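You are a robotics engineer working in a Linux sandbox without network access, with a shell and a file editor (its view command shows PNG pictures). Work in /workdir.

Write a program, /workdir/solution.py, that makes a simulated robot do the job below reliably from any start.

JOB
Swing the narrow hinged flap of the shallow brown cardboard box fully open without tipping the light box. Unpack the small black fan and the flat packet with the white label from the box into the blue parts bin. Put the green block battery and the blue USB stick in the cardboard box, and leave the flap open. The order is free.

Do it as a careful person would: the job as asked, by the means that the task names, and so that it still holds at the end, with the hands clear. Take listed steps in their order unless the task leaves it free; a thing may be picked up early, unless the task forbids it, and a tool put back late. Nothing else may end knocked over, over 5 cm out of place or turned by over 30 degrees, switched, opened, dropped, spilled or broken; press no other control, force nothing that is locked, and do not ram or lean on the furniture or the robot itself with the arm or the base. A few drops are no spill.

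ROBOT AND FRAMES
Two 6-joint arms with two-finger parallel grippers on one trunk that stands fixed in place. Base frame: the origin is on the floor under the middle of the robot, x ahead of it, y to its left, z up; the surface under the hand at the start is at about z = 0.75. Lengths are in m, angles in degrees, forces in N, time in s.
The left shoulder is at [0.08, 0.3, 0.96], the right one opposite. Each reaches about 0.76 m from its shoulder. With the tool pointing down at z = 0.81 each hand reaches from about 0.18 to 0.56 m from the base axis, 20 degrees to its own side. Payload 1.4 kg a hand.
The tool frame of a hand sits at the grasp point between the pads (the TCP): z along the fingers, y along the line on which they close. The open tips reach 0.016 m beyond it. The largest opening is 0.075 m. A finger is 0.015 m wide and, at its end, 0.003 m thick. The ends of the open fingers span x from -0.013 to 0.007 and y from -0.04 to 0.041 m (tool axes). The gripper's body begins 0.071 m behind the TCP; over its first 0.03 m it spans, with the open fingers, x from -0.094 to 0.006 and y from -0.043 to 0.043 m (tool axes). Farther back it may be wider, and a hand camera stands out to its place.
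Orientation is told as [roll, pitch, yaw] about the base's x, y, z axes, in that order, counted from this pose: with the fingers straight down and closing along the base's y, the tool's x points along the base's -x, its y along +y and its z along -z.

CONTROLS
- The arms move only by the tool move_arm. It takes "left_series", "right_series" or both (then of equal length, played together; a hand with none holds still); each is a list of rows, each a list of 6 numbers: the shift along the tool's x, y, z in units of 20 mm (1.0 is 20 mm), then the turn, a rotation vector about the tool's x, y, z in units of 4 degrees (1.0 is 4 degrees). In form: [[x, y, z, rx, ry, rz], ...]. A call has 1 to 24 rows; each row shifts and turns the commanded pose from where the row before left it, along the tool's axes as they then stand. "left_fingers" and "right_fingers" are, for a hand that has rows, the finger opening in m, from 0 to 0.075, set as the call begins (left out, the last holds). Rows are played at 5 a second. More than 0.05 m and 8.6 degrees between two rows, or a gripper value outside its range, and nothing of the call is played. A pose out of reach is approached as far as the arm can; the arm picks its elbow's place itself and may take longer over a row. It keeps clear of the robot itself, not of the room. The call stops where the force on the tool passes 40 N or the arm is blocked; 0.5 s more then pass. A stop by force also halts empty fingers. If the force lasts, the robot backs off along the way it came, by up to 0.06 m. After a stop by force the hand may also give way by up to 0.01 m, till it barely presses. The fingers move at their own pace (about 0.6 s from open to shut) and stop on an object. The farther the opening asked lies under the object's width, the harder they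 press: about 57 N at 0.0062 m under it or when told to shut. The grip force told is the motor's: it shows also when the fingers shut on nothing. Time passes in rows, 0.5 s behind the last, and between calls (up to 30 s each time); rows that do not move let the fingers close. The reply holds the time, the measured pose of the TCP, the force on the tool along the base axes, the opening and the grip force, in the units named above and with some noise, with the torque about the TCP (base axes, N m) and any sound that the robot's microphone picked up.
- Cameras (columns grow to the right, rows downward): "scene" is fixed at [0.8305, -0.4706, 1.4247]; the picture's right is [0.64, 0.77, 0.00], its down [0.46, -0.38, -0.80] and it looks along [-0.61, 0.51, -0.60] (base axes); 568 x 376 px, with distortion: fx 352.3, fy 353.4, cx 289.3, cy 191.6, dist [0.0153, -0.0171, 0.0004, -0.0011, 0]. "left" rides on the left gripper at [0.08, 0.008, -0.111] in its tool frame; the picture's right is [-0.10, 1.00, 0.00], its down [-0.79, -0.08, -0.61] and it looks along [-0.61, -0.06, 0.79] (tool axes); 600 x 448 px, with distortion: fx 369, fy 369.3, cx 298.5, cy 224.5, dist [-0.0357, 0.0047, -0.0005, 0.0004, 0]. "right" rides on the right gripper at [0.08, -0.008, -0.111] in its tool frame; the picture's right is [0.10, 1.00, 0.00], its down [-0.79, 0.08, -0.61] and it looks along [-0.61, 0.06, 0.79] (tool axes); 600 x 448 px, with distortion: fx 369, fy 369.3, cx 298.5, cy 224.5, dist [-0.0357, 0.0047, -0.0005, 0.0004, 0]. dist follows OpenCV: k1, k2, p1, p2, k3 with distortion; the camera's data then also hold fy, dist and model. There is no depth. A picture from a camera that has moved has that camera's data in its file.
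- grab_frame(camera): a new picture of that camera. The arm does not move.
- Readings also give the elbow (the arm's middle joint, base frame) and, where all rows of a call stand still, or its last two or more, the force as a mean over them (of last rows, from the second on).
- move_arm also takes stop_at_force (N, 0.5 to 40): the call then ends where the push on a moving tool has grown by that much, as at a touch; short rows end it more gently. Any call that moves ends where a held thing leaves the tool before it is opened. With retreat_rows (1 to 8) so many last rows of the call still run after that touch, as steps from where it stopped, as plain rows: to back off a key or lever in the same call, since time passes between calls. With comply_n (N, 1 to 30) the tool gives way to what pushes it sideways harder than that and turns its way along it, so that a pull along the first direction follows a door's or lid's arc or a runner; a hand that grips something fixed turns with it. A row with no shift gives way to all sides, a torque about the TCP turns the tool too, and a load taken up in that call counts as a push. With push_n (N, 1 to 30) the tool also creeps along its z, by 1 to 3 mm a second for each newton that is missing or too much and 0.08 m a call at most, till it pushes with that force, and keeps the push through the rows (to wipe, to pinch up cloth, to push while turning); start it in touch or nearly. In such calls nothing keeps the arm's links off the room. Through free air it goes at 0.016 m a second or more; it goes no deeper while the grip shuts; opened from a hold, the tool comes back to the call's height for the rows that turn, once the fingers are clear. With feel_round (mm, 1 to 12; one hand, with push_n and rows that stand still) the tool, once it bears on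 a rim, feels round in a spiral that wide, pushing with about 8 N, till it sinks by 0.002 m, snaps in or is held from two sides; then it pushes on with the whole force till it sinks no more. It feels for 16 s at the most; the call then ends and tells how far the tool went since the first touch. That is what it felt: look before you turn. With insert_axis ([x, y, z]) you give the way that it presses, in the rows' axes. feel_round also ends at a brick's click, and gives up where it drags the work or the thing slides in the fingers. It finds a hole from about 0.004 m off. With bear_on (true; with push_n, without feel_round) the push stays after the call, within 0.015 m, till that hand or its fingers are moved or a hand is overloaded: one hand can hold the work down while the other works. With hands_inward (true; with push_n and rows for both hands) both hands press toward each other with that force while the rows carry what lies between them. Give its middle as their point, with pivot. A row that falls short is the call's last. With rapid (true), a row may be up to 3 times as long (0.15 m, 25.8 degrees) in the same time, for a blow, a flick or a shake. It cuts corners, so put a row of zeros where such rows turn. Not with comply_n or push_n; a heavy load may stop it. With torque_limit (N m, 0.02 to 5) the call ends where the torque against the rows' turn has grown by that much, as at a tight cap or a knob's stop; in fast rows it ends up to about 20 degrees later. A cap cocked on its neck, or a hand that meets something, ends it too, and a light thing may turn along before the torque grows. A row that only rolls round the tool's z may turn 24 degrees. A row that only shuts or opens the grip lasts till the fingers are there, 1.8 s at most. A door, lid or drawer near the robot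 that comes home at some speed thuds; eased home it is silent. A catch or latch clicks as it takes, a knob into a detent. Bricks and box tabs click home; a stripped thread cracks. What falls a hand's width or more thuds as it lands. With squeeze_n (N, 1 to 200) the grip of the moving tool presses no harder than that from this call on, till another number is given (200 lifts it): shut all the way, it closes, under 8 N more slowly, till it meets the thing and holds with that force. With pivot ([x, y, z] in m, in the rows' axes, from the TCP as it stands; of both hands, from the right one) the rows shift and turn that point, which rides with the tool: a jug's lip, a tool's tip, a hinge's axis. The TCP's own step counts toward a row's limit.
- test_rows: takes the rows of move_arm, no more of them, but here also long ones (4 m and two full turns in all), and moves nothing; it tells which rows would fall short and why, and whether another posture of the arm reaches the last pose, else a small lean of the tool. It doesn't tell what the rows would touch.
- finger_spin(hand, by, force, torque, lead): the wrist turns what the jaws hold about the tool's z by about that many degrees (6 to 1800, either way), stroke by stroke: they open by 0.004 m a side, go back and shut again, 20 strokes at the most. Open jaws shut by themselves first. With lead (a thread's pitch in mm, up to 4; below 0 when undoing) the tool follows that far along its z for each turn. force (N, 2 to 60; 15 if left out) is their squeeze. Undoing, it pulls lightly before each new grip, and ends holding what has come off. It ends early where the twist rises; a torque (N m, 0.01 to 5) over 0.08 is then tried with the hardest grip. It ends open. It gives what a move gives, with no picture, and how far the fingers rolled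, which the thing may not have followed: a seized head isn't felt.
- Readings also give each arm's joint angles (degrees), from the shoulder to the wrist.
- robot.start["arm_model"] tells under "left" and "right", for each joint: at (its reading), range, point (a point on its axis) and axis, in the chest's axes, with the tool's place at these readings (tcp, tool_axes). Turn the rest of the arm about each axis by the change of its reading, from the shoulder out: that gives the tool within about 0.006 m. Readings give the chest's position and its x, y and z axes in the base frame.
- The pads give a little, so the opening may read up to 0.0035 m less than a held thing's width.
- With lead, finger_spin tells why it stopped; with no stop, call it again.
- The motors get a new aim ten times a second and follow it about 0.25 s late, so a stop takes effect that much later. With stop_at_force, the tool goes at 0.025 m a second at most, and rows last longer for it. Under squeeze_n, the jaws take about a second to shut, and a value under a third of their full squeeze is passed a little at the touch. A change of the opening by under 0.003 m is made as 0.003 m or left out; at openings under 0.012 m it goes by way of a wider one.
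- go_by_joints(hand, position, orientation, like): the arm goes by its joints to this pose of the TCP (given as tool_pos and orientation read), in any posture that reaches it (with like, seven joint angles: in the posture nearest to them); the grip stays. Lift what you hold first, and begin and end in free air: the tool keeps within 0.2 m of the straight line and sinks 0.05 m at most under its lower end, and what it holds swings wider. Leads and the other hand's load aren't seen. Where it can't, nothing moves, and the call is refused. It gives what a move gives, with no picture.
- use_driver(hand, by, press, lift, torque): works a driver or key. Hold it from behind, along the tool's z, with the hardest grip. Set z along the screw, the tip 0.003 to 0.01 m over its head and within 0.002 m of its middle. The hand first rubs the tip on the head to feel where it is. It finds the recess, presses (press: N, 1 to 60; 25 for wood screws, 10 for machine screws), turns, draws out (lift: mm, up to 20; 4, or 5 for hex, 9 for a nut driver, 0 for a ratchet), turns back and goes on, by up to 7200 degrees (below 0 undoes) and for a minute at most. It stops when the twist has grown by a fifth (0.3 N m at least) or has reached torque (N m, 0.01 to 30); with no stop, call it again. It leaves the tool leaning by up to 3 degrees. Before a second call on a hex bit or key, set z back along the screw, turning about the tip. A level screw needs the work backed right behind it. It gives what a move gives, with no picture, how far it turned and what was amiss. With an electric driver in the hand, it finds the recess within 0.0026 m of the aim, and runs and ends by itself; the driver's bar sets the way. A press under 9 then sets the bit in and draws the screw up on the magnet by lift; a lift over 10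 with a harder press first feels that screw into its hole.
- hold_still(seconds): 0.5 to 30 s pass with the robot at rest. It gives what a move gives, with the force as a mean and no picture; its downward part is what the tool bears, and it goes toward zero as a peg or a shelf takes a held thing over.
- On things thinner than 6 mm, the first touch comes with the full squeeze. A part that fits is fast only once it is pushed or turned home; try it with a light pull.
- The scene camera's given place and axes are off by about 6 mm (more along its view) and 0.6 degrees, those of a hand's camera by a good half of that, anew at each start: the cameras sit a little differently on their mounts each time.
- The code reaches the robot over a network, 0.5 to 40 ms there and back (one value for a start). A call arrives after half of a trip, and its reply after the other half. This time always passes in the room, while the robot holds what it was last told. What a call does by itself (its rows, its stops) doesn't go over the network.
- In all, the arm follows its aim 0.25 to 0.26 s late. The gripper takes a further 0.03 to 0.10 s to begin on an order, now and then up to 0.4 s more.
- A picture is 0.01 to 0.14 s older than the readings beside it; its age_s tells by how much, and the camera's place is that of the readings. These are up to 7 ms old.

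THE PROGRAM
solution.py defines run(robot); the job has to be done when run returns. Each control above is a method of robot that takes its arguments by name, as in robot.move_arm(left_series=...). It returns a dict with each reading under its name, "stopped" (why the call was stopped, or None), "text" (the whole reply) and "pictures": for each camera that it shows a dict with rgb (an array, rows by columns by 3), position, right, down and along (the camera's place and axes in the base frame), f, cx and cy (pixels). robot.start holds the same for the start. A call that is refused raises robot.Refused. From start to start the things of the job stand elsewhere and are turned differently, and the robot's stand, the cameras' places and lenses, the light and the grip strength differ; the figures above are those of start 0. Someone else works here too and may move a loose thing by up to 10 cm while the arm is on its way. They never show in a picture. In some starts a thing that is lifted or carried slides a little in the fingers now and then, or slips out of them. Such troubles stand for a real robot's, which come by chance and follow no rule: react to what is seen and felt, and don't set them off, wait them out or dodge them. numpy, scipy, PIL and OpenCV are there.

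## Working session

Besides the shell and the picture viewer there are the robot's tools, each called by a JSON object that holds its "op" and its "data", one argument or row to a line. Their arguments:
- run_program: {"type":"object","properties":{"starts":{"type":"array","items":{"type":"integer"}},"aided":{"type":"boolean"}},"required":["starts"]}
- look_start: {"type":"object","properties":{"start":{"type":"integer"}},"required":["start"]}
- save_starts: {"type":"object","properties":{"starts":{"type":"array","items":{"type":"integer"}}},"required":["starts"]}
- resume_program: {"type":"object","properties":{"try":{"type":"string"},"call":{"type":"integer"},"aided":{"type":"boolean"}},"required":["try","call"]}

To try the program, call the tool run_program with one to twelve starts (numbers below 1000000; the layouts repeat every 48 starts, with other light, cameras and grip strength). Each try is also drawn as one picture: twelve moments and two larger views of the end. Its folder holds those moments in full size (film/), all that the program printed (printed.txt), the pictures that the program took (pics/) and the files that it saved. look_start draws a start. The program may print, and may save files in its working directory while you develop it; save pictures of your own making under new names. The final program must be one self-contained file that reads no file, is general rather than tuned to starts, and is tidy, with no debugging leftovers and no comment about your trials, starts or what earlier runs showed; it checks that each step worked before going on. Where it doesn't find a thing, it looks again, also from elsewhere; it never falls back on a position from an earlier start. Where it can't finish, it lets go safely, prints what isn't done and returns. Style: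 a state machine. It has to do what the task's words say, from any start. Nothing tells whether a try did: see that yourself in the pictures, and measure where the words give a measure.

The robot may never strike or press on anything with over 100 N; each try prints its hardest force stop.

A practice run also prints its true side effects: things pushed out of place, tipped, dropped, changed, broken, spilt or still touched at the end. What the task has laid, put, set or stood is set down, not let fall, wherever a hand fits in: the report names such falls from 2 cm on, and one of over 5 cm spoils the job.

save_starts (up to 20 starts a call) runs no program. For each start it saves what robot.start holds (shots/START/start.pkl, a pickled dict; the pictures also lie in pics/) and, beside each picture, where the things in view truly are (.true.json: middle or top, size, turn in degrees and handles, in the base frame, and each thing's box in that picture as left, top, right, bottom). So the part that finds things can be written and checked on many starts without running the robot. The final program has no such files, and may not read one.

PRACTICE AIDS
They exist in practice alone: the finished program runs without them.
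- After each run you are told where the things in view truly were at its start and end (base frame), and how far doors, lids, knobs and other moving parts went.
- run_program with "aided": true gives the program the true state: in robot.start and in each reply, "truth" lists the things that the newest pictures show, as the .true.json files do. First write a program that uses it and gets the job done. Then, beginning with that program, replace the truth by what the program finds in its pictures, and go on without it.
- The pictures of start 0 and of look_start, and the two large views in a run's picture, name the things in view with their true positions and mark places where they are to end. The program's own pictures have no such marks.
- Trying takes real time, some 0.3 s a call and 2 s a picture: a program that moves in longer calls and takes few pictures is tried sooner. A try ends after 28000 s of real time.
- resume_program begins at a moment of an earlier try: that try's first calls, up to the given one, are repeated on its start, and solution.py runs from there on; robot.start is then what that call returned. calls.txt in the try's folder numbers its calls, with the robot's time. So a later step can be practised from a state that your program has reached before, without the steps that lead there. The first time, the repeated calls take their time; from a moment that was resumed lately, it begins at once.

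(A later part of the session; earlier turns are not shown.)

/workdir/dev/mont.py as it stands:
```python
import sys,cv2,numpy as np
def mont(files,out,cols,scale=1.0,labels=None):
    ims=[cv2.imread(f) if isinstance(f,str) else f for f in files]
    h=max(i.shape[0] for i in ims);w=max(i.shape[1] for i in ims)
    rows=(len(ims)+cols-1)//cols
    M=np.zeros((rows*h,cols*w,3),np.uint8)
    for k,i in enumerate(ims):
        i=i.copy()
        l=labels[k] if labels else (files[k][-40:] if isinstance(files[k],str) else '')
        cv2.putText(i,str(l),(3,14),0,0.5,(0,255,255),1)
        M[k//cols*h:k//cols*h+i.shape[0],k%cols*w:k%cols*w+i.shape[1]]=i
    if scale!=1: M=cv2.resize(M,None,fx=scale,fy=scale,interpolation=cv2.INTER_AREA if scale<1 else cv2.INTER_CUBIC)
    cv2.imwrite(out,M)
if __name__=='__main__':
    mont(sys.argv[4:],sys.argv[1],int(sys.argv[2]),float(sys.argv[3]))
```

{"op": "run_program", "data": {
  "starts": [0],
  "aided": true
}}

```text
start 0: the program ran to its end; ended at 21 s after 24 calls; force stops 0; side effects: none; picture: runs/005_start0/film.png
truly, at the start (base frame, m): mailer flap middle [0.43, -0.233, 0.784], turned to 190.0 degrees (shut 190.0, open 0.0); spare case fan middle [0.406, -0.217, 0.766], turned -88.0 degrees; blue parts bin middle [0.298, 0.196, 0.812], turned -133.0 degrees; screw packet middle [0.415, -0.155, 0.76], turned 0.0 degrees; block battery middle [0.235, -0.005, 0.774], turned 28.0 degrees; open mailer box top [0.415, -0.175, 0.754], turned -90.0 degrees; usb stick middle [0.292, 0.001, 0.754], turned -129.0 degrees; cross screwdriver middle [0.485, 0.245, 0.765], turned -86.0 degrees; open desktop computer middle [0.357, -0.448, 0.919], turned -161.0 degrees; usb plug middle [0.444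, -0.333, 0.754], turned -155.0 degrees; open mailer box middle [0.415, -0.175, 0.765], turned -88.0 degrees; hard drive middle [0.542, 0.405, 0.76], turned -89.0 degrees; dock clone button middle [0.609, 0.315, 0.777], slid to -0.0 (shut 0.0, open 0.002); dock test button middle [0.609, 0.27, 0.777], slid to -0.0 (shut 0.0, open 0.002); dock erase button middle [0.609, 0.225, 0.777], slid to -0.0 (shut 0.0, open 0.002); usb lead middle [0.53, -0.188, 0.768]
truly, at the end (base frame, m): mailer flap middle [0.43, -0.233, 0.784], turned to 190.0 degrees (shut 190.0, open 0.0); spare case fan middle [0.406, -0.217, 0.766], turned -88.0 degrees; blue parts bin middle [0.298, 0.196, 0.812], turned -133.0 degrees; screw packet middle [0.415, -0.155, 0.76], turned 0.0 degrees; block battery middle [0.235, -0.005, 0.774], turned 28.0 degrees; open mailer box top [0.415, -0.175, 0.754], turned -90.0 degrees; usb stick middle [0.292, 0.001, 0.754], turned -129.0 degrees; open mailer box middle [0.415, -0.175, 0.765], turned -88.0 degrees; usb lead middle [0.53, -0.188, 0.768]; memory module middle [0.49, 0.031, 0.752], turned 2.0 degrees; cross screwdriver middle [0.485, 0.245, 0.765], turned -86.0 degrees; grey network lead middle [0.568, -0.246, 0.755]; usb plug middle [0.444, -0.333, 0.754], turned -155.0 degrees; far usb plug middle [0.612, -0.019, 0.754], turned 60.0 degrees; hard drive middle [0.542, 0.405, 0.76], turned -89.0 degrees; grey network lead middle [0.591, -0.258, 0.756]
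truly, parts that move: mailer flap turns from 190 (shut) to 0 (open) degrees: 190 at the start, 190 to 190 on the way, 190 at the end; dock clone button slides from 0 (shut) to 2 (open) mm: -0 at the start, -0 to -0 on the way, -0 at the end; dock test button slides from 0 (shut) to 2 (open) mm: -0 at the start, -0 to -0 on the way, -0 at the end; dock erase button slides from 0 (shut) to 2 (open) mm: -0 at the start, -0 to -0 on the way, -0 at the end; ctrl key slides from 0 (shut) to 3 (open) mm: -0 at the start, -0 to -0 on the way, -0 at the end
ht_elbow: [0.2159, -0.2189, 1.173]
right joints allow a turn about the tool's z of: [90.0, -150.0]
--- go left [0.4, 0.12, 1.05] [-50, 0, -90] 0.80 s pics [] stopped None
clock: 15.5
left_tool_pos: [0.3993, 0.2951, 1.0009]
left_orientation: [-1.1, 1.0, -2.7]
left_contact_force: [-2.6, 0.5, -1.2]
left_torque: [0.03, -0.02, 0.06]
left_grip_width: 0.0752
left_gripper_force: 0.1
left_joint angles: [0.6, 26.8, 0.0, 66.7, 87.4, 88.9, -2.2]
left_elbow: [0.199, 0.2989, 1.196]
left hand out of reach, approached as far as the arm can: row 1 (row 1: joint 4 at its end (1 is at the shoulder); short by 0.004 m and 2.0 degrees)
right_tool_pos: [0.3982, -0.1006, 0.9565]
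right_orientation: [0.2, -1.0, -0.7]
right_contact_force: [-5.0, -4.1, -1.2]
right_torque: [0.02, -0.02, -0.04]
right_grip_width: 0.0752
right_gripper_force: 0.0
right_joint angles: [27.6, 36.2, 0.0, 62.1, 80.8, 90.2, 28.3]
right_elbow: [0.2159, -0.2189, 1.173]
left joints allow a turn about the tool's z of: [120.0, -120.0]
--- go right [0.4, -0.1, 0.95] [0, 0, 90] 3.79 s pics [] stopped None
clock: 19.3
left_tool_pos: [0.3994, 0.2949, 1.0009]
left_orientation: [-1.1, 1.0, -2.7]
left_contact_force: [-2.9, 0.8, -1.2]
left_torque: [0.05, 0.0, 0.04]
left_grip_width: 0.0752
left_gripper_force: 0.1
left_joint angles: [0.6, 26.9, 0.0, 66.7, 87.5, 88.9, -2.2]
left_elbow: [0.199, 0.2989, 1.196]
right_tool_pos: [0.4011, -0.0994, 0.9428]
right_orientation: [1.1, 0.7, 90.4]
right_contact_force: [4.5, 1.7, -0.7]
right_torque: [0.01, -0.03, -0.04]
right_grip_width: 0.0752
right_gripper_force: 0.1
right_joint angles: [35.7, 35.3, 0.0, 66.8, 79.2, 90.0, -54.7]
right_elbow: [0.1999, -0.199, 1.175]
right joints allow a turn about the tool's z of: [180.0, -60.0]
--- shut 1.17 s pics [] stopped None
clock: 20.6
left_tool_pos: [0.3994, 0.2949, 1.0009]
left_orientation: [-1.1, 1.0, -2.8]
left_contact_force: [-2.4, 0.3, -1.0]
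left_mean force: [-3.06, 0.41, -1.41]
left_torque: [0.03, 0.01, 0.03]
left_grip_width: 0.0752
left_gripper_force: 0.1
left_joint angles: [0.6, 26.9, 0.0, 66.7, 87.5, 88.9, -2.2]
left_elbow: [0.199, 0.2989, 1.196]
right_tool_pos: [0.4007, -0.0989, 0.9424]
right_orientation: [0.8, 0.6, 90.4]
right_contact_force: [1.5, 0.3, -0.2]
right_mean force: [2.87, 1.51, -0.01]
right_torque: [0.0, 0.01, 0.01]
right_grip_width: 0.0
right_gripper_force: 43.8
right_joint angles: [35.8, 35.0, 0.0, 67.4, 78.6, 90.0, -54.7]
right_elbow: [0.199, -0.1999, 1.1759]
right joints allow a turn about the tool's z of: [180.0, -60.0]
```

```bash
cd /workdir/runs/005_start0; ls . pics; cat calls.txt | cut -c1-200 | head -30; grep -v -e elbow -e torque -e gripper_force printed.txt | head -150 | cut -c1-300
```

```text
.:
calls.txt
film
film.png
log.pkl
pics
printed.txt
solution.py

pics:
000_left.json
000_left.png
000_right.json
000_right.png
000_scene.json
000_scene.png
007_right.json
007_right.png
010_right.json
010_right.png
012_right.json
012_right.png
015_right.json
015_right.png
016_scene.json
016_scene.png
019_left.json
019_left.png
020_scene.json
020_scene.png
022_left.json
022_left.png
023_scene.json
023_scene.png
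025_left.json
025_left.png
026_right.json
026_right.png
1 0.8 s move_arm
2 1.5 s move_arm
3 2.3 s move_arm
4 3.6 s move_arm
5 5.2 s move_arm
6 5.2 s grab_frame
7 5.2 s test_rows
8 6.4 s move_arm
9 6.4 s grab_frame
10 7.5 s move_arm
11 7.6 s grab_frame
12 11.1 s move_arm
13 11.2 s grab_frame
14 11.2 s grab_frame
15 14.8 s move_arm
16 15.5 s move_arm
17 15.5 s grab_frame
18 15.6 s grab_frame
19 19.3 s move_arm
20 19.4 s grab_frame
21 19.4 s grab_frame
22 20.6 s move_arm
23 20.6 s grab_frame
24 20.6 s grab_frame
/workdir/runs/005_start0 3.13.15 (main, Aug  5 2026, 12:25:43) [GCC 15.3.0] ['Refused', 'start']
True
--- zero 0.85 s pics [] stopped None
clock: 0.8
left_tool_pos: [0.3986, 0.3, 0.8849]
left_orientation: [-0.6, -0.4, -0.1]
left_contact_force: [0.0, 0.8, -1.0]
left_mean force: [0.09, -0.05, -0.1]
left_grip_width: 0.0752
left_joint angles: [-0.3, 26.7, 0.0, 93.2, 59.7, 89.4, -0.3]
right_tool_pos: [0.3085, -0.2989, 0.8868]
right_orientation: [0.4, -0.8, 0.3]
right_contact_force: [0.4, -0.1, 0.2]
right_mean force: [0.54, -0.03, 0.04]
right_grip_width: 0.0752
right_joint angles: [0.0, 7.7, 0.0, 118.0, 53.5, 89.6, -0.3]
right joints allow a turn about the tool's z of: [120.0, -120.0]
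--- zero 0.79 s pics [] stopped None
clock: 1.5
left_tool_pos: [0.3986, 0.3, 0.8849]
left_orientation: [-0.6, -0.4, -0.1]
left_contact_force: [0.7, -0.1, 0.8]
left_mean force: [0.02, 0.02, -0.02]
left_grip_width: 0.0752
left_joint angles: [-0.3, 26.7, 0.0, 93.2, 59.7, 89.4, -0.3]
right_tool_pos: [0.3085, -0.2989, 0.8868]
right_orientation: [0.4, -0.8, 0.3]
right_contact_force: [-0.1, -0.3, -0.2]
right_mean force: [0.1, -0.17, 0.34]
right_grip_width: 0.0752
right_joint angles: [0.0, 7.7, 0.0, 118.0, 53.5, 89.6, -0.3]
right joints allow a turn about the tool's z of: [120.0, -120.0]
--- zero 0.78 s pics [] stopped None
clock: 2.3
left_tool_pos: [0.3986, 0.3, 0.8849]
left_orientation: [-0.6, -0.4, -0.1]
left_contact_force: [0.2, -0.4, 0.4]
left_mean force: [0.35, -0.04, -0.21]
left_grip_width: 0.0752
left_joint angles: [-0.3, 26.7, 0.0, 93.2, 59.7, 89.4, -0.3]
right_tool_pos: [0.3085, -0.2989, 0.8868]
right_orientation: [0.4, -0.8, 0.3]
right_contact_force: [-0.8, 0.4, -0.3]
right_mean force: [0.16, -0.22, 0.09]
right_grip_width: 0.0752
right_joint angles: [0.0, 7.7, 0.0, 118.0, 53.5, 89.6, -0.3]
right joints allow a turn about the tool's z of: [120.0, -120.0]
--- go left [0.4, 0.3, 1.0] [0, 0, 0] 1.54 s pics [] stopped None
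clock: 3.6
left_tool_pos: [0.3988, 0.3002, 0.9985]
left_orientation: [-0.4, -0.4, -0.1]
left_contact_force: [-3.9, 0.7, -2.7]
left_grip_width: 0.0752
left_joint angles: [-0.2, 25.1, 0.0, 69.6, 84.9, 89.6, -0.3]
right_tool_pos: [0.3085, -0.2989, 0.8868]
right_orientation: [0.4, -0.8, 0.3]
right_contact_force: [0.3, -0.3, -0.2]
right_grip_width: 0.0752
right_joint angles: [0.0, 7.7, 0.0, 118.0, 53.5, 89.6, -0.3]
left joints allow a turn about the tool's z of: [120.0, -120.0]
--- go right [0.33, -0.2, 0.98] [0, 0, 0] 1.69 s pics [] stopped None
clock: 5.2
left_tool_pos: [0.399, 0.3002, 0.9984]
left_orientation: [-0.4, -0.5, -0.1]
left_contact_force: [-3.2, 0.6, -2.1]
left_grip_width: 0.0752
left_joint angles: [-0.2, 25.1, 0.0, 69.6, 84.9, 89.6, -0.3]
right_tool_pos: [0.3286, -0.1991, 0.9794]
right_orientation: [0.2, -0.2, 0.1]
right_contact_force: [-4.8, -2.4, -3.1]
right_grip_width: 0.0752
right_joint angles: [17.9, 12.0, 0.0, 91.3, 76.4, 89.9, 17.8]
right joints allow a turn about the tool's z of: [100.0, -140.0]
--- grab 1.51 s pics ['right'] stopped None
taken
dict_keys(['stopped', 'text', 'taken', 'truth', 'pictures'])
--- test 0.22 s pics [] stopped None
right hand would fall short: row 1 (row 1: joint 4 at its end (1 is at the shoulder); short by 0.297 m and 0.0 degrees; no clear posture reaches the last pose from here)
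--- go right [0.33, -0.175, 0.92] [0, 0, 0] 1.02 s pics [] stopped None
clock: 6.4
left_tool_pos: [0.399, 0.3002, 0.9985]
left_orientation: [-0.4, -0.5, -0.1]
left_contact_force: [-2.8, 0.7, -2.0]
left_grip_width: 0.0752
left_joint angles: [-0.2, 25.1, 0.0, 69.5, 84.9, 89.6, -0.3]
right_tool_pos: [0.3322, -0.1769, 0.9233]
right_orientation: [0.4, -0.6, 0.1]
right_contact_force: [0.4, -0.6, 2.5]
right_grip_width: 0.0752
right_joint angles: [21.3, 15.2, 0.0, 100.1, 64.0, 89.9, 21.2]
right joints allow a turn about the tool's z of: [100.0, -150.0]
--- go right [0.4, -0.175, 0.88] [0, 0, 0] 0.96 s pics [] stopped None
clock: 7.5
left_tool_pos: [0.399, 0.3002, 0.9985]
left_orientation: [-0.4, -0.5, -0.1]
left_contact_force: [-3.0, 0.2, -1.5]
left_grip_width: 0.0752
left_joint angles: [-0.2, 25.1, 0.0, 69.5, 84.9, 89.6, -0.3]
right_tool_pos: [0.3961, -0.1745, 0.8774]
right_orientation: [-0.2, 0.7, -0.3]
right_contact_force: [-7.4, -1.9, -1.1]
right_grip_width: 0.0752
right_joint angles: [18.2, 32.0, 0.0, 87.0, 61.6, 89.9, 18.5]
right joints allow a turn about the tool's z of: [100.0, -140.0]
--- go right [0.4, -0.15, 0.88] [0, 0, -90] 3.16 s pics [] stopped None
clock: 11.1
left_tool_pos: [0.3991, 0.3001, 0.9985]
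left_orientation: [-0.4, -0.5, -0.1]
left_contact_force: [-2.2, 0.2, -1.1]
left_grip_width: 0.0752
left_joint angles: [-0.2, 25.1, 0.0, 69.5, 84.9, 89.6, -0.3]
right_tool_pos: [0.4029, -0.1518, 0.8754]
right_orientation: [-0.7, -0.4, -89.8]
right_contact_force: [4.7, 0.3, -0.4]
right_grip_width: 0.0752
right_joint angles: [16.9, 23.4, 0.0, 100.4, 57.0, 90.2, 106.8]
right joints allow a turn about the tool's z of: [10.0, -230.0]
--- go right [0.4, -0.1, 0.95] [0, 0, 0] 2.84 s pics [] stopped None
clock: 14.8
left_tool_pos: [0.3992, 0.3001, 0.9986]
left_orientation: [-0.4, -0.5, -0.1]
left_contact_force: [-2.2, 0.1, -1.8]
left_grip_width: 0.0752
left_joint angles: [-0.2, 25.1, 0.0, 69.5, 84.9, 89.6, -0.3]
right_tool_pos: [0.3981, -0.1007, 0.9565]
right_orientation: [0.2, -0.9, -0.7]
right_contact_force: [-7.0, -3.2, -2.2]
right_grip_width: 0.0752
right_joint angles: [27.6, 36.2, 0.0, 62.1, 80.8, 90.3, 28.3]
right joints allow a turn about the tool's z of: [90.0, -150.0]
--- go left [0.4, 0.12, 1.05] [-50, 0, -90] 0.80 s pics [] stopped None
clock: 15.5
left_tool_pos: [0.3993, 0.2951, 1.0009]
left_orientation: [-1.1, 1.0, -2.7]
left_contact_force: [-2.6, 0.5, -1.2]
left_grip_width: 0.0752
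left_joint angles: [0.6, 26.8, 0.0, 66.7, 87.4, 88.9, -2.2]
left hand out of reach, approached as far as the arm can: row 1 (row 1: joint 4 at its end (1 is at the shoulder); short by 0.004 m and 2.0 degrees)
right_tool_pos: [0.3982, -0.1006, 0.9565]
right_orientation: [0.2, -1.0, -0.7]
right_contact_force: [-5.0, -4.1, -1.2]
right_grip_width: 0.0752
right_joint angles: [27.6, 36.2, 0.0, 62.1, 80.8, 90.2, 28.3]
left joints allow a turn about the tool's z of: [120.0, -120.0]
--- go right [0.4, -0.1, 0.95] [0, 0, 90] 3.79 s pics [] stopped None
clock: 19.3
left_tool_pos: [0.3994, 0.2949, 1.0009]
left_orientation: [-1.1, 1.0, -2.7]
left_contact_force: [-2.9, 0.8, -1.2]
left_grip_width: 0.0752
```

```bash
cd /workdir; python3 dev/mont.py v/m4.png 3 1 runs/005_start0/pics/{007_right,010_right,012_right,015_right,016_scene,019_left,023_scene,025_left,026_right}.png; python3 - <<'E'
import pickle
L=pickle.load(open('runs/005_start0/log.pkl','rb'))
for tag,r in L:
    if tag in('grab','test','shut') or 'left [0.4, 0.12' in tag: print(tag,{k:(v if k not in('pictures','truth','text') else str(v)[:1500] if k=='truth' else '..') for k,v in r.items()})
E
ls runs/005_start0/film
```

```text
grab {'stopped': None, 'text': '..', 'taken': '', 'truth': "[{'name': 'mailer flap', 'centre': [0.43, -0.233, 0.784], 'moves': 'turns', 'axis': [-1.0, -0.03, 0.0], 'pivot': [0.418, -0.254, 0.779], 'now': 190.0, 'shut_open': [190.0, 0.0]}, {'name': 'spare case fan', 'centre': [0.406, -0.217, 0.766], 'size': [0.06, 0.06, 0.025], 'yaw': -88.0, 'tilt': 0, 'foot_top_z': [0.754, 0.779]}, {'name': 'blue parts bin', 'centre': [0.298, 0.196, 0.812], 'size': [0.15, 0.235, 0.125], 'yaw': -133.0, 'tilt': 0, 'foot_top_z': [0.75, 0.875], 'handles': [[0.214, 0.274, 0.815]]}, {'name': 'screw packet', 'centre': [0.415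, -0.155, 0.76], 'size': [0.055, 0.045, 0.012], 'yaw': 0.0, 'tilt': 0, 'foot_top_z': [0.754, 0.766]}, {'name': 'block battery', 'centre': [0.235, -0.005, 0.774], 'size': [0.026, 0.018, 0.048], 'yaw': 28.0, 'tilt': 0, 'foot_top_z': [0.75, 0.798]}, {'name': 'open mailer box', 'top': [0.415, -0.175, 0.754], 'size': [0.14, 0.196], 'yaw': -90.0}, {'name': 'usb stick', 'centre': [0.292, 0.001, 0.754], 'size': [0.058, 0.018, 0.009], 'yaw': -129.0, 'tilt': 0, 'foot_top_z': [0.75, 0.759]}, {'name': 'open mailer box', 'centre': [0.415, -0.175, 0.765], 'size': [0.155, 0.21, 0.03], 'yaw': -88.0, 'tilt': 0, 'foot_top_z': [0.75, 0.78]}, {'name': 'cross screwdriver', 'centre': [0.485, 0.245, 0.765], 'size': [0.204, 0.034, 0.031], 'yaw': -86.0, 'tilt': 0, 'foot_top_z': [0.75, 0.781], 'handles': [[0.481, 0.301, 0.765]]}, {'name': 'open desktop computer', 'centre': [0.357, -0.448, 0.919], 'size': [0.401, 0.338, 0.102], 'yaw': -161.0, 'tilt': 90, 'foot_top_", 'pictures': '..'}
test {'stopped': None, 'text': '..', 'right hand would fall short': 'row 1 (row 1: joint 4 at its end (1 is at the shoulder); short by 0.297 m and 0.0 degrees; no clear posture reaches the last pose from here)', 'truth': "[{'name': 'mailer flap', 'centre': [0.43, -0.233, 0.784], 'moves': 'turns', 'axis': [-1.0, -0.03, 0.0], 'pivot': [0.418, -0.254, 0.779], 'now': 190.0, 'shut_open': [190.0, 0.0]}, {'name': 'spare case fan', 'centre': [0.406, -0.217, 0.766], 'size': [0.06, 0.06, 0.025], 'yaw': -88.0, 'tilt': 0, 'foot_top_z': [0.754, 0.779]}, {'name': 'blue parts bin', 'centre': [0.298, 0.196, 0.812], 'size': [0.15, 0.235, 0.125], 'yaw': -133.0, 'tilt': 0, 'foot_top_z': [0.75, 0.875], 'handles': [[0.214, 0.274, 0.815]]}, {'name': 'screw packet', 'centre': [0.415, -0.155, 0.76], 'size': [0.055, 0.045, 0.012], 'yaw': 0.0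, 'tilt': 0, 'foot_top_z': [0.754, 0.766]}, {'name': 'block battery', 'centre': [0.235, -0.005, 0.774], 'size': [0.026, 0.018, 0.048], 'yaw': 28.0, 'tilt': 0, 'foot_top_z': [0.75, 0.798]}, {'name': 'open mailer box', 'top': [0.415, -0.175, 0.754], 'size': [0.14, 0.196], 'yaw': -90.0}, {'name': 'usb stick', 'centre': [0.292, 0.001, 0.754], 'size': [0.058, 0.018, 0.009], 'yaw': -129.0, 'tilt': 0, 'foot_top_z': [0.75, 0.759]}, {'name': 'open mailer box', 'centre': [0.415, -0.175, 0.765], 'size': [0.155, 0.21, 0.03], 'yaw': -88.0, 'tilt': 0, 'foot_top_z': [0.75, 0.78]}, {'name': 'cross screwdriver', 'centre': [0.485, 0.245, 0.765], 'size': [0.204, 0.034, 0.031], 'yaw': -86.0, 'tilt': 0, 'foot_top_z': [0.75, 0.781], 'handles': [[0.481, 0.301, 0.765]]}, {'name': 'open desktop computer', 'centre': [0.357, -0.448, 0.919], 'size': [0.401, 0.338, 0.102], 'yaw': -161.0, 'tilt': 90, 'foot_top_", 'pictures': '..'}
go left [0.4, 0.12, 1.05] [-50, 0, -90] {'stopped': None, 'text': '..', 'clock': 15.5, 'left_tool_pos': [0.3993, 0.2951, 1.0009], 'left_orientation': [-1.1, 1.0, -2.7], 'left_contact_force': [-2.6, 0.5, -1.2], 'left_torque': [0.03, -0.02, 0.06], 'left_grip_width': 0.0752, 'left_gripper_force': 0.1, 'left_joint angles': [0.6, 26.8, 0.0, 66.7, 87.4, 88.9, -2.2], 'left_elbow': [0.199, 0.2989, 1.196], 'left hand out of reach, approached as far as the arm can': 'row 1 (row 1: joint 4 at its end (1 is at the shoulder); short by 0.004 m and 2.0 degrees)', 'right_tool_pos': [0.3982, -0.1006, 0.9565], 'right_orientation': [0.2, -1.0, -0.7], 'right_contact_force': [-5.0, -4.1, -1.2], 'right_torque': [0.02, -0.02, -0.04], 'right_grip_width': 0.0752, 'right_gripper_force': 0.0, 'right_joint angles': [27.6, 36.2, 0.0, 62.1, 80.8, 90.2, 28.3], 'right_elbow': [0.2159, -0.2189, 1.173], "left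 joints allow a turn about the tool's z of": [120.0, -120.0], 'chest position': [-0.0001, 0.0, 0.96], 'chest axes': [[1.0, 0.0, 0.0], [0.0, 1.0, 0.0], [0.0, 0.0, 1.0]], 'truth': "[{'name': 'mailer flap', 'centre': [0.43, -0.233, 0.784], 'moves': 'turns', 'axis': [-1.0, -0.03, 0.0], 'pivot': [0.418, -0.254, 0.779], 'now': 190.0, 'shut_open': [190.0, 0.0]}, {'name': 'spare case fan', 'centre': [0.406, -0.217, 0.766], 'size': [0.06, 0.06, 0.025], 'yaw': -88.0, 'tilt': 0, 'foot_top_z': [0.754, 0.779]}, {'name': 'blue parts bin', 'centre': [0.298, 0.196, 0.812], 'size': [0.15, 0.235, 0.125], 'yaw': -133.0, 'tilt': 0, 'foot_top_z': [0.75, 0.875], 'handles': [[0.214, 0.274, 0.815]]}, {'name': 'screw packet', 'centre': [0.415, -0.155, 0.76], 'size': [0.055, 0.045, 0.012], 'yaw': 0.0, 'tilt': 0, 'foot_top_z': [0.754, 0.766]}, {'name': 'open mailer box', 'top': [0.415, -0.175, 0.754], 'size': [0.14, 0.196], 'yaw': -90.0}, {'name': 'open mailer box', 'centre': [0.415, -0.175, 0.765], 'size': [0.155, 0.21, 0.03], 'yaw': -88.0, 'tilt': 0, 'foot_top_z': [0.75, 0.78]}, {'name': 'usb lead', 'centre': [0.53, -0.188, 0.768], 'corners': [[0.6, -0.04, 0.754], [0.6, -0.04, 0.754], [0.467, -0.322, 0.754], [0.471, -0.321, 0.753]], 'top_z': 0.788}, {'name': 'cross screwdriver', 'centre': [0.485, 0.245, 0.765], 'size': [0.204, 0.034, 0.031], 'yaw': -86.0, 'tilt': 0, 'foot_top_z': [0.75, 0.781], 'handles': [[0.481, 0.301, 0.765]]}, {'name': 'memory module', 'centre': [0.49, 0.031, 0.752], 'size': [0.003, 0.133, 0.031], 'yaw': 2.0, 'tilt': 90, 'foot_top_z': [0.75, 0.753]}, {'name': 'grey network lead', 'centre': [0.568, -0.246, 0.755], 'corners': [[0.647, -0.142, 0.759], [0.643", 'pictures': '..'}
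shut {'stopped': None, 'text': '..', 'clock': 20.6, 'left_tool_pos': [0.3994, 0.2949, 1.0009], 'left_orientation': [-1.1, 1.0, -2.8], 'left_contact_force': [-2.4, 0.3, -1.0], 'left_mean force': [-3.06, 0.41, -1.41], 'left_torque': [0.03, 0.01, 0.03], 'left_grip_width': 0.0752, 'left_gripper_force': 0.1, 'left_joint angles': [0.6, 26.9, 0.0, 66.7, 87.5, 88.9, -2.2], 'left_elbow': [0.199, 0.2989, 1.196], 'right_tool_pos': [0.4007, -0.0989, 0.9424], 'right_orientation': [0.8, 0.6, 90.4], 'right_contact_force': [1.5, 0.3, -0.2], 'right_mean force': [2.87, 1.51, -0.01], 'right_torque': [0.0, 0.01, 0.01], 'right_grip_width': 0.0, 'right_gripper_force': 43.8, 'right_joint angles': [35.8, 35.0, 0.0, 67.4, 78.6, 90.0, -54.7], 'right_elbow': [0.199, -0.1999, 1.1759], "right joints allow a turn about the tool's z of": [180.0, -60.0], 'chest position': [-0.0001, 0.0, 0.96], 'chest axes': [[1.0, 0.0, 0.0], [0.0, 1.0, 0.0], [0.0, 0.0, 1.0]], 'truth': "[{'name': 'mailer flap', 'centre': [0.43, -0.233, 0.784], 'moves': 'turns', 'axis': [-1.0, -0.03, 0.0], 'pivot': [0.418, -0.254, 0.779], 'now': 190.0, 'shut_open': [190.0, 0.0]}, {'name': 'spare case fan', 'centre': [0.406, -0.217, 0.766], 'size': [0.06, 0.06, 0.025], 'yaw': -88.0, 'tilt': 0, 'foot_top_z': [0.754, 0.779]}, {'name': 'blue parts bin', 'centre': [0.298, 0.196, 0.812], 'size': [0.15, 0.235, 0.125], 'yaw': -133.0, 'tilt': 0, 'foot_top_z': [0.75, 0.875], 'handles': [[0.214, 0.274, 0.815]]}, {'name': 'screw packet', 'centre': [0.415, -0.155, 0.76], 'size': [0.055, 0.045, 0.012], 'yaw': 0.0, 'tilt': 0, 'foot_top_z': [0.754, 0.766]}, {'name': 'block battery', 'centre': [0.235, -0.005, 0.774], 'size': [0.026, 0.018, 0.048], 'yaw': 28.0, 'tilt': 0, 'foot_top_z': [0.75, 0.798]}, {'name': 'open mailer box', 'top': [0.415, -0.175, 0.754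], 'size': [0.14, 0.196], 'yaw': -90.0}, {'name': 'usb stick', 'centre': [0.292, 0.001, 0.754], 'size': [0.058, 0.018, 0.009], 'yaw': -129.0, 'tilt': 0, 'foot_top_z': [0.75, 0.759]}, {'name': 'open mailer box', 'centre': [0.415, -0.175, 0.765], 'size': [0.155, 0.21, 0.03], 'yaw': -88.0, 'tilt': 0, 'foot_top_z': [0.75, 0.78]}, {'name': 'usb lead', 'centre': [0.53, -0.188, 0.768], 'corners': [[0.6, -0.04, 0.754], [0.6, -0.04, 0.754], [0.467, -0.322, 0.754], [0.471, -0.321, 0.753]], 'top_z': 0.788}, {'name': 'memory module', 'centre': [0.49, 0.031, 0.752], 'size': [0.003, 0.133, 0.031], 'yaw': 2.0, 'tilt': 90, 'foot_top_z': [0.75, 0.753]}, {'na", 'pictures': '..'}
00_0s.png
01_5s.png
02_5s.png
03_11s.png
04_11s.png
05_11s.png
06_11s.png
07_16s.png
08_16s.png
09_19s.png
10_19s.png
11_21s.png
```

View /workdir/v/m4.png

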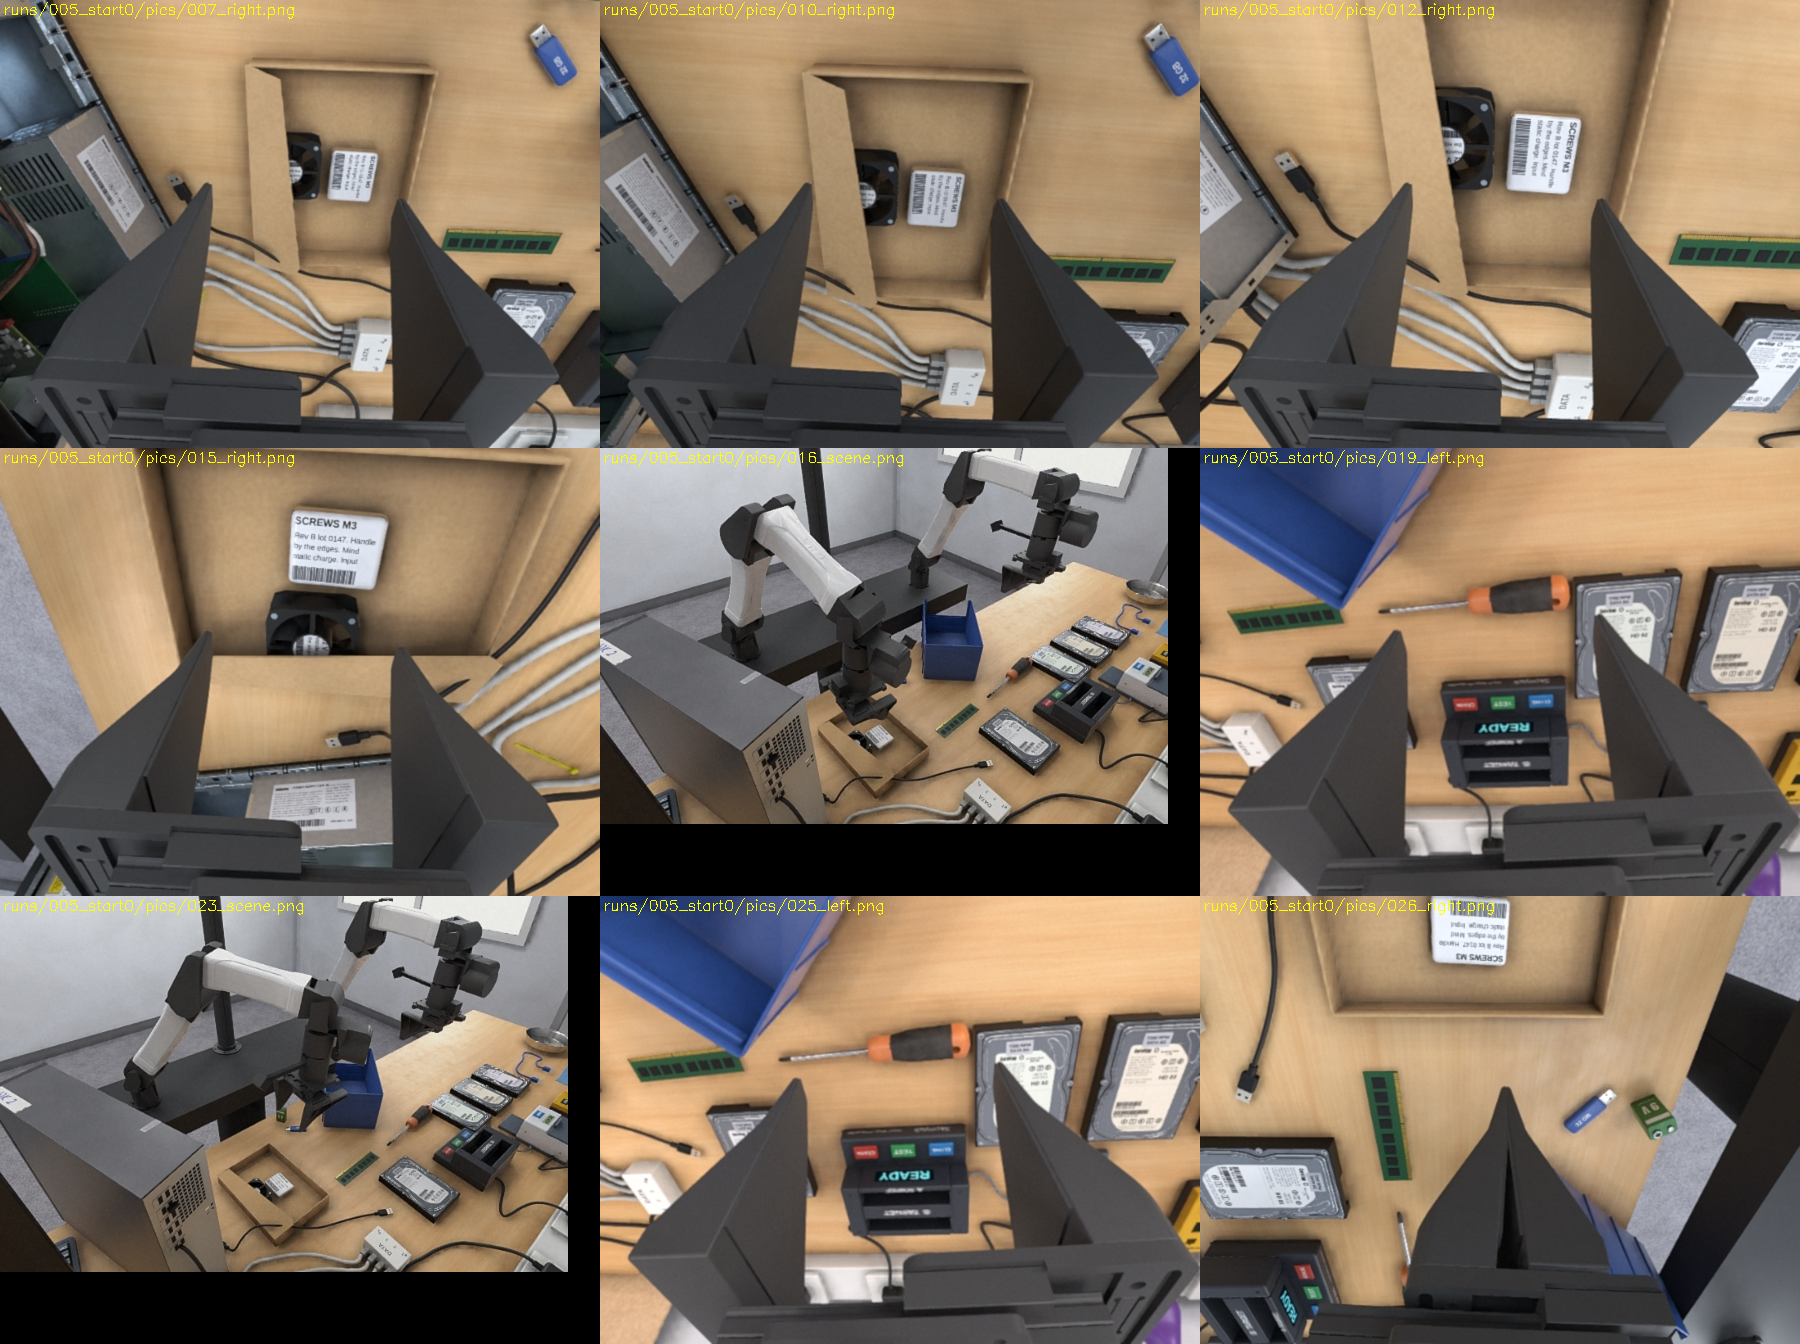

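View /workdir/runs/005_start0/film.png

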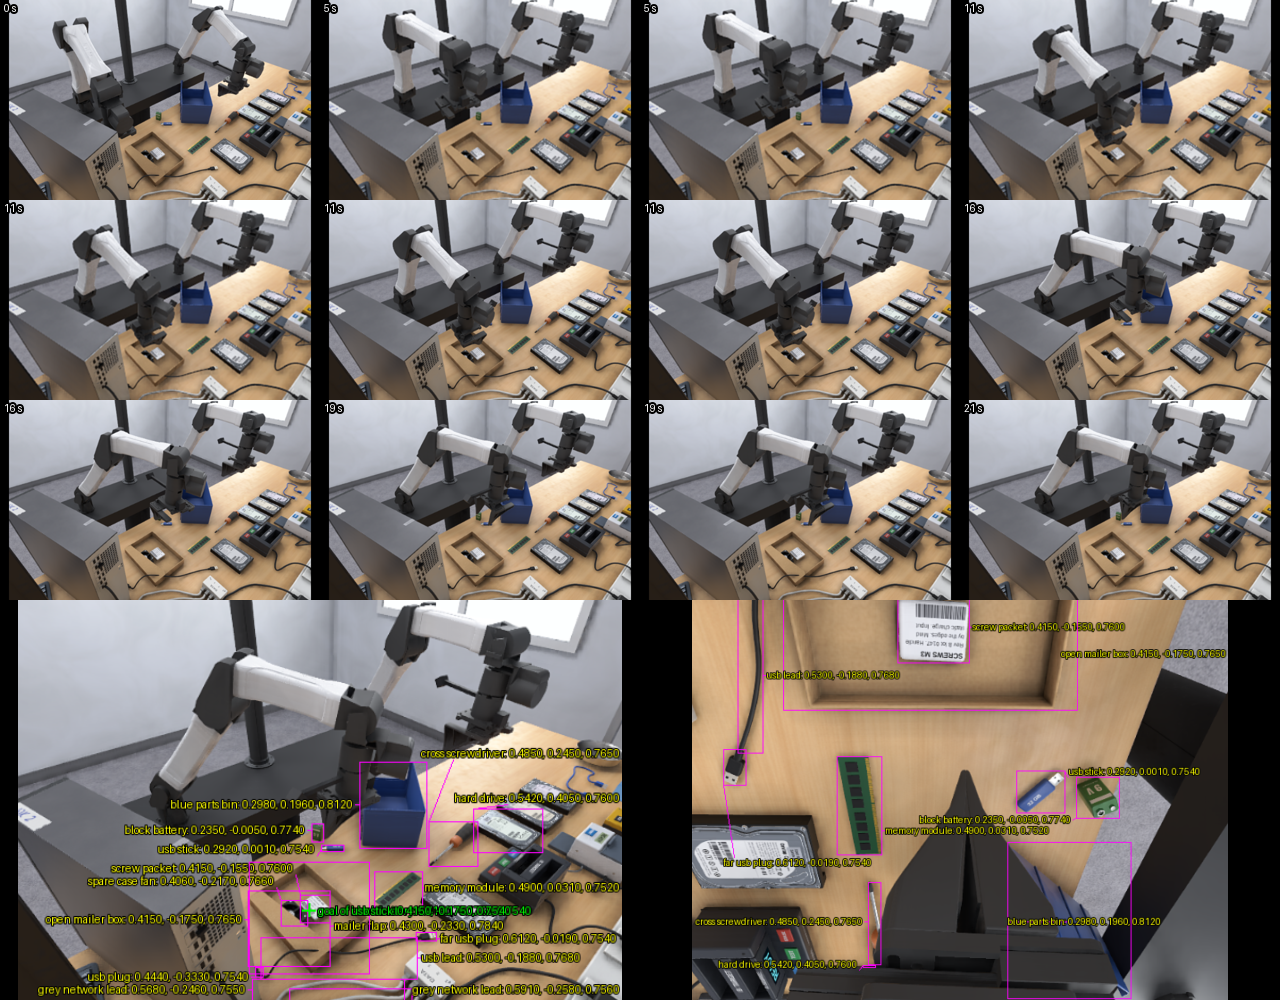

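```bash
cd /workdir; cat > dev/lib0.py <<'E'
import time, pickle
import numpy as np
from scipy.spatial.transform import Rotation as Rot
R0=np.diag([-1.,1,-1])
def ori(rpy): return Rot.from_euler('xyz',rpy,degrees=True).as_matrix()@R0
def rot(v): return Rot.from_rotvec(v).as_matrix()
class Kin:
    def __init__(s,model,chest):
        keep=[0,1,3,4,5,6]
        s.at=np.radians(np.array(model['at'])[keep]); s.range=np.radians(np.array(model['range'])[keep])
        s.point=np.array(model['point'])[keep]+chest; ax=np.array(model['axis'])[keep]; s.axis=ax/np.linalg.norm(ax,axis=1)[:,None]
        s.tcp=np.array(model['tcp'])+chest; s.R=Rot.from_matrix(np.array(model['tool_axes']).T).as_matrix()
        s.sg=np.sign(s.axis[0,2])
        P=s.point; s.base=np.array([P[0,0],P[0,1],P[1,2]]); s.r0=np.linalg.norm(P[1,:2]-P[0,:2])
        s.l1=np.linalg.norm(P[2]-P[1]); s.l2=np.linalg.norm(P[3]-P[2])
        W=P[5]+s.axis[5]*((P[4]-P[5])@s.axis[5]); s.l3=np.linalg.norm(W-P[3]); s.w=s.R.T@(W-s.tcp)
        s.bend=s.at[2]-np.arccos((P[2]-P[1])@(P[3]-P[2])/s.l1/s.l2)
    def chain(s,q):
        R=np.eye(3);t=np.zeros(3);pts=[];axs=[]
        for i in range(6):
            pts.append(R@s.point[i]+t);axs.append(R@s.axis[i])
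            Ri=rot(s.axis[i]*(q[i]-s.at[i])); t=t+R@(s.point[i]-Ri@s.point[i]); R=R@Ri
        return R@s.tcp+t,R@s.R,np.array(pts),np.array(axs)
    def fk(s,q): return s.chain(q)[:2]
    def ik(s,p,R):
        W=p+R@s.w-s.base; h=np.arctan2(W[1],W[0]); e=np.array([np.cos(h),np.sin(h),0]); n=np.array([-e[1],e[0],0])
        z=R[:,2]; a=np.arctan2(z@e,z[2])%(2*np.pi); side=np.arcsin(z@n)
        r=np.hypot(W[0],W[1])-s.r0-s.l3*np.sin(a); v=W[2]-s.l3*np.cos(a)
        c=(r*r+v*v-s.l1**2-s.l2**2)/(2*s.l1*s.l2)
        if abs(c)>1: return None
        el=np.arccos(c); sh=np.arctan2(r,v)-np.arctan2(s.l2*np.sin(el),s.l1+s.l2*np.cos(el))
        x0=np.cos(a)*e-np.sin(a)*np.array([0,0,1.]); y0=np.cross(z,x0)
        roll=np.arctan2(R[:,0]@y0,R[:,0]@x0)
        return np.array([s.sg*h,sh,el+s.bend,a-sh-el-s.bend,np.pi/2-s.sg*side,s.sg*roll])
    def margin(s,p,R):
        q=s.ik(p,R)
        if q is None: return -99
        lo=s.range[:,0].copy(); lo[2]=s.bend+0.15
        return np.degrees(min((q-lo).min(),(s.range[:,1]-q).min()))
def qread(r,h): return np.radians(np.array(r[h+'_joint angles'])[[0,1,3,4,5,6]])
def interp(p0,Ra,p1,Rb,step=0.03,ang=6):
    rv=Rot.from_matrix(Ra.T@Rb).as_rotvec()
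    n=max(1,int(np.ceil(max(np.linalg.norm(p1-p0)/step,np.degrees(np.linalg.norm(rv))/ang))))
    return [(p0+(p1-p0)*i/n,Ra@rot(rv*i/n)) for i in range(1,n+1)]
class Bot:
    def __init__(s,robot):
        s.robot=robot; s.last=robot.start; s.log=[]
        am=robot.start.get('arm_model') or pickle.load(open('/workdir/shots/0/start.pkl','rb'))['arm_model']
        s.kin={h:Kin(am[h],np.array([0,0,0.96])) for h in('left','right')}
        s.cmd={h:s.pose(h) for h in s.kin}
        s.hist={h:[qread(s.last,h)] for h in s.kin}
    def pose(s,h): return np.array(s.last[h+'_tool_pos']),ori(s.last[h+'_orientation'])
    def play(s,h,path,**kw):
        while path:
            rows=[];p,R=s.cmd[h]
            for p1,R1 in path[:24]:
                rows.append([float(x) for x in np.r_[R.T@(p1-p)/0.02,np.degrees(Rot.from_matrix(R.T@R1).as_rotvec())/4]]);p,R=p1,R1
            path=path[24:]
            s.last=s.robot.move_arm(**{h+'_series':rows},**kw); s.cmd[h]=(p,R)
            s.hist[h].append(qread(s.last,h))
            bad=[k for k in s.last if 'reach' in k]
            if s.last['stopped'] or bad:
                print('STOP',s.last['stopped'],[s.last[k] for k in bad]); s.cmd[h]=s.pose(h); return False
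        return True
    def go(s,h,p,R,step=0.03,ang=6,**kw): return s.play(h,interp(*s.cmd[h],np.array(p,float),R,step,ang),**kw)
    def ok(s,h,p,R): return all(s.kin[h].margin(a,b)>3 for a,b in interp(*s.cmd[h],np.array(p,float),R))
    def grab(s,cam):
        r=s.robot.grab_frame(camera=cam)
        s.log.append(dict(cam=cam,pic=r['pictures'][cam],read={k:v for k,v in s.last.items() if k not in('pictures','text','truth','arm_model')},truth=r.get('truth'),cmd=dict(s.cmd),hist={h:v[-3:] for h,v in s.hist.items()}))
        return r
    def save(s): pickle.dump(dict(log=s.log,model=s.robot.start.get('arm_model')),open('log.pkl','wb'))
E
python3 - <<'E'
import sys;sys.path.insert(0,'dev')
from lib0 import *
st=pickle.load(open('shots/0/start.pkl','rb'))
L=pickle.load(open('runs/005_start0/log.pkl','rb'))
np.set_printoptions(precision=4,suppress=True,linewidth=150)
for h in('left','right'):
    k=Kin(st['arm_model'][h],np.array([0,0,.96]));print(k.base,k.r0,k.l1,k.l2,k.l3,k.w,np.degrees(k.bend))
    for tag,r in L[5:]:
        if h+'_tool_pos' not in r: continue
        p,R=np.array(r[h+'_tool_pos']),ori(r[h+'_orientation']);q=qread(r,h)
        print(np.round(np.degrees(k.ik(p,R)-q),1),np.round((k.fk(q)[0]-p)*1000,1))
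E
cat > solution.py <<'E'
import sys; sys.path.insert(0,'/workdir/dev')
from lib0 import *
def run(robot):
    b=Bot(robot); rng=np.random.default_rng(1)
    b.grab('scene')
    b.go('left',[0.36,0.36,0.98],ori([0,0,0]))
    for h,lo,hi in(('right',[0.33,-0.15,0.84],[0.58,0.03,0.98]),('left',[0.36,0.0,0.90],[0.58,0.35,1.0])):
        n=0
        while n<26:
            p=rng.uniform(lo,hi); R=ori([0,rng.uniform(-25,8),0])@R0@ori([rng.uniform(-12,12),0,rng.uniform(-85,85)])
            if h=='left' and p[1]>0.03 and p[2]<0.93: continue
            if h=='left' and (b.cmd[h][0][2]<0.93 and p[1]>0.03 or p[2]<0.93 and b.cmd[h][0][1]>0.03): continue
            if not b.ok(h,p,R): continue
            b.go(h,p,R,0.04,8); b.grab(h); n+=1
        if h=='right':
            b.go(h,[0.40,-0.12,0.95],ori([0,0,0]));b.go(h,[0.33,-0.24,0.97],ori([0,0,0]))
    b.save()
E
```

```text
[0.06 0.3  0.96] 0.020000249998437525 0.264036436879458 0.25229385644521746 0.07406417860100255 [-0.044   0.     -0.1663] 13.760610856066958
[ 0.  -0.1  0.1 -0.  -0.   0. ] [0.2 0.  0.1]
[ 0.  -0.1  0.1 -0.  -0.   0. ] [0.2 0.  0.1]
[ 0.  -0.   0.1 -0.  -0.   0. ] [0.1 0.1 0.1]
[ 0.  0. -0.  0. -0.  0.] [-0.   0.1 -0. ]
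[-0.   0.1 -0.1  0.1  0.   0.1] [ 0.2 -0.2  0.1]
[ 0.   0.  -0.1  0.   0.   0.1] [-0.2  0.  -0.4]
[ 0.   0.  -0.1  0.   0.   0. ] [-0.2  0.  -0.4]
[ 0.06 -0.3   0.96] 0.020000000000000004 0.26397092642940817 0.25224916253577534 0.07393057179801264 [-0.0439 -0.     -0.1663] 13.767060240079017
[-0.1  0.   0.1 -0.1 -0.1 -0.1] [-0.1  0.4  0.3]
[0.  0.  0.1 0.  0.1 0. ] [0.5 0.2 0.4]
[ 0.1 -0.  -0.  -0.  -0.  -0. ] [ 0.2 -0.6 -0.1]
[-0.  -0.  -0.1  0.1 -0.  -0. ] [ 0.1  0.1 -0.4]
[ 0.  -0.1  0.  -0.   0.1 -0. ] [-0.1  0.2 -0.4]
[-0.1  0.1 -0.  -0.  -0.1 -0.1] [-0.4  0.1  0.3]
[-0.   0.   0.  -0.   0.   0.1] [-0.2  0.3  0.1]
```

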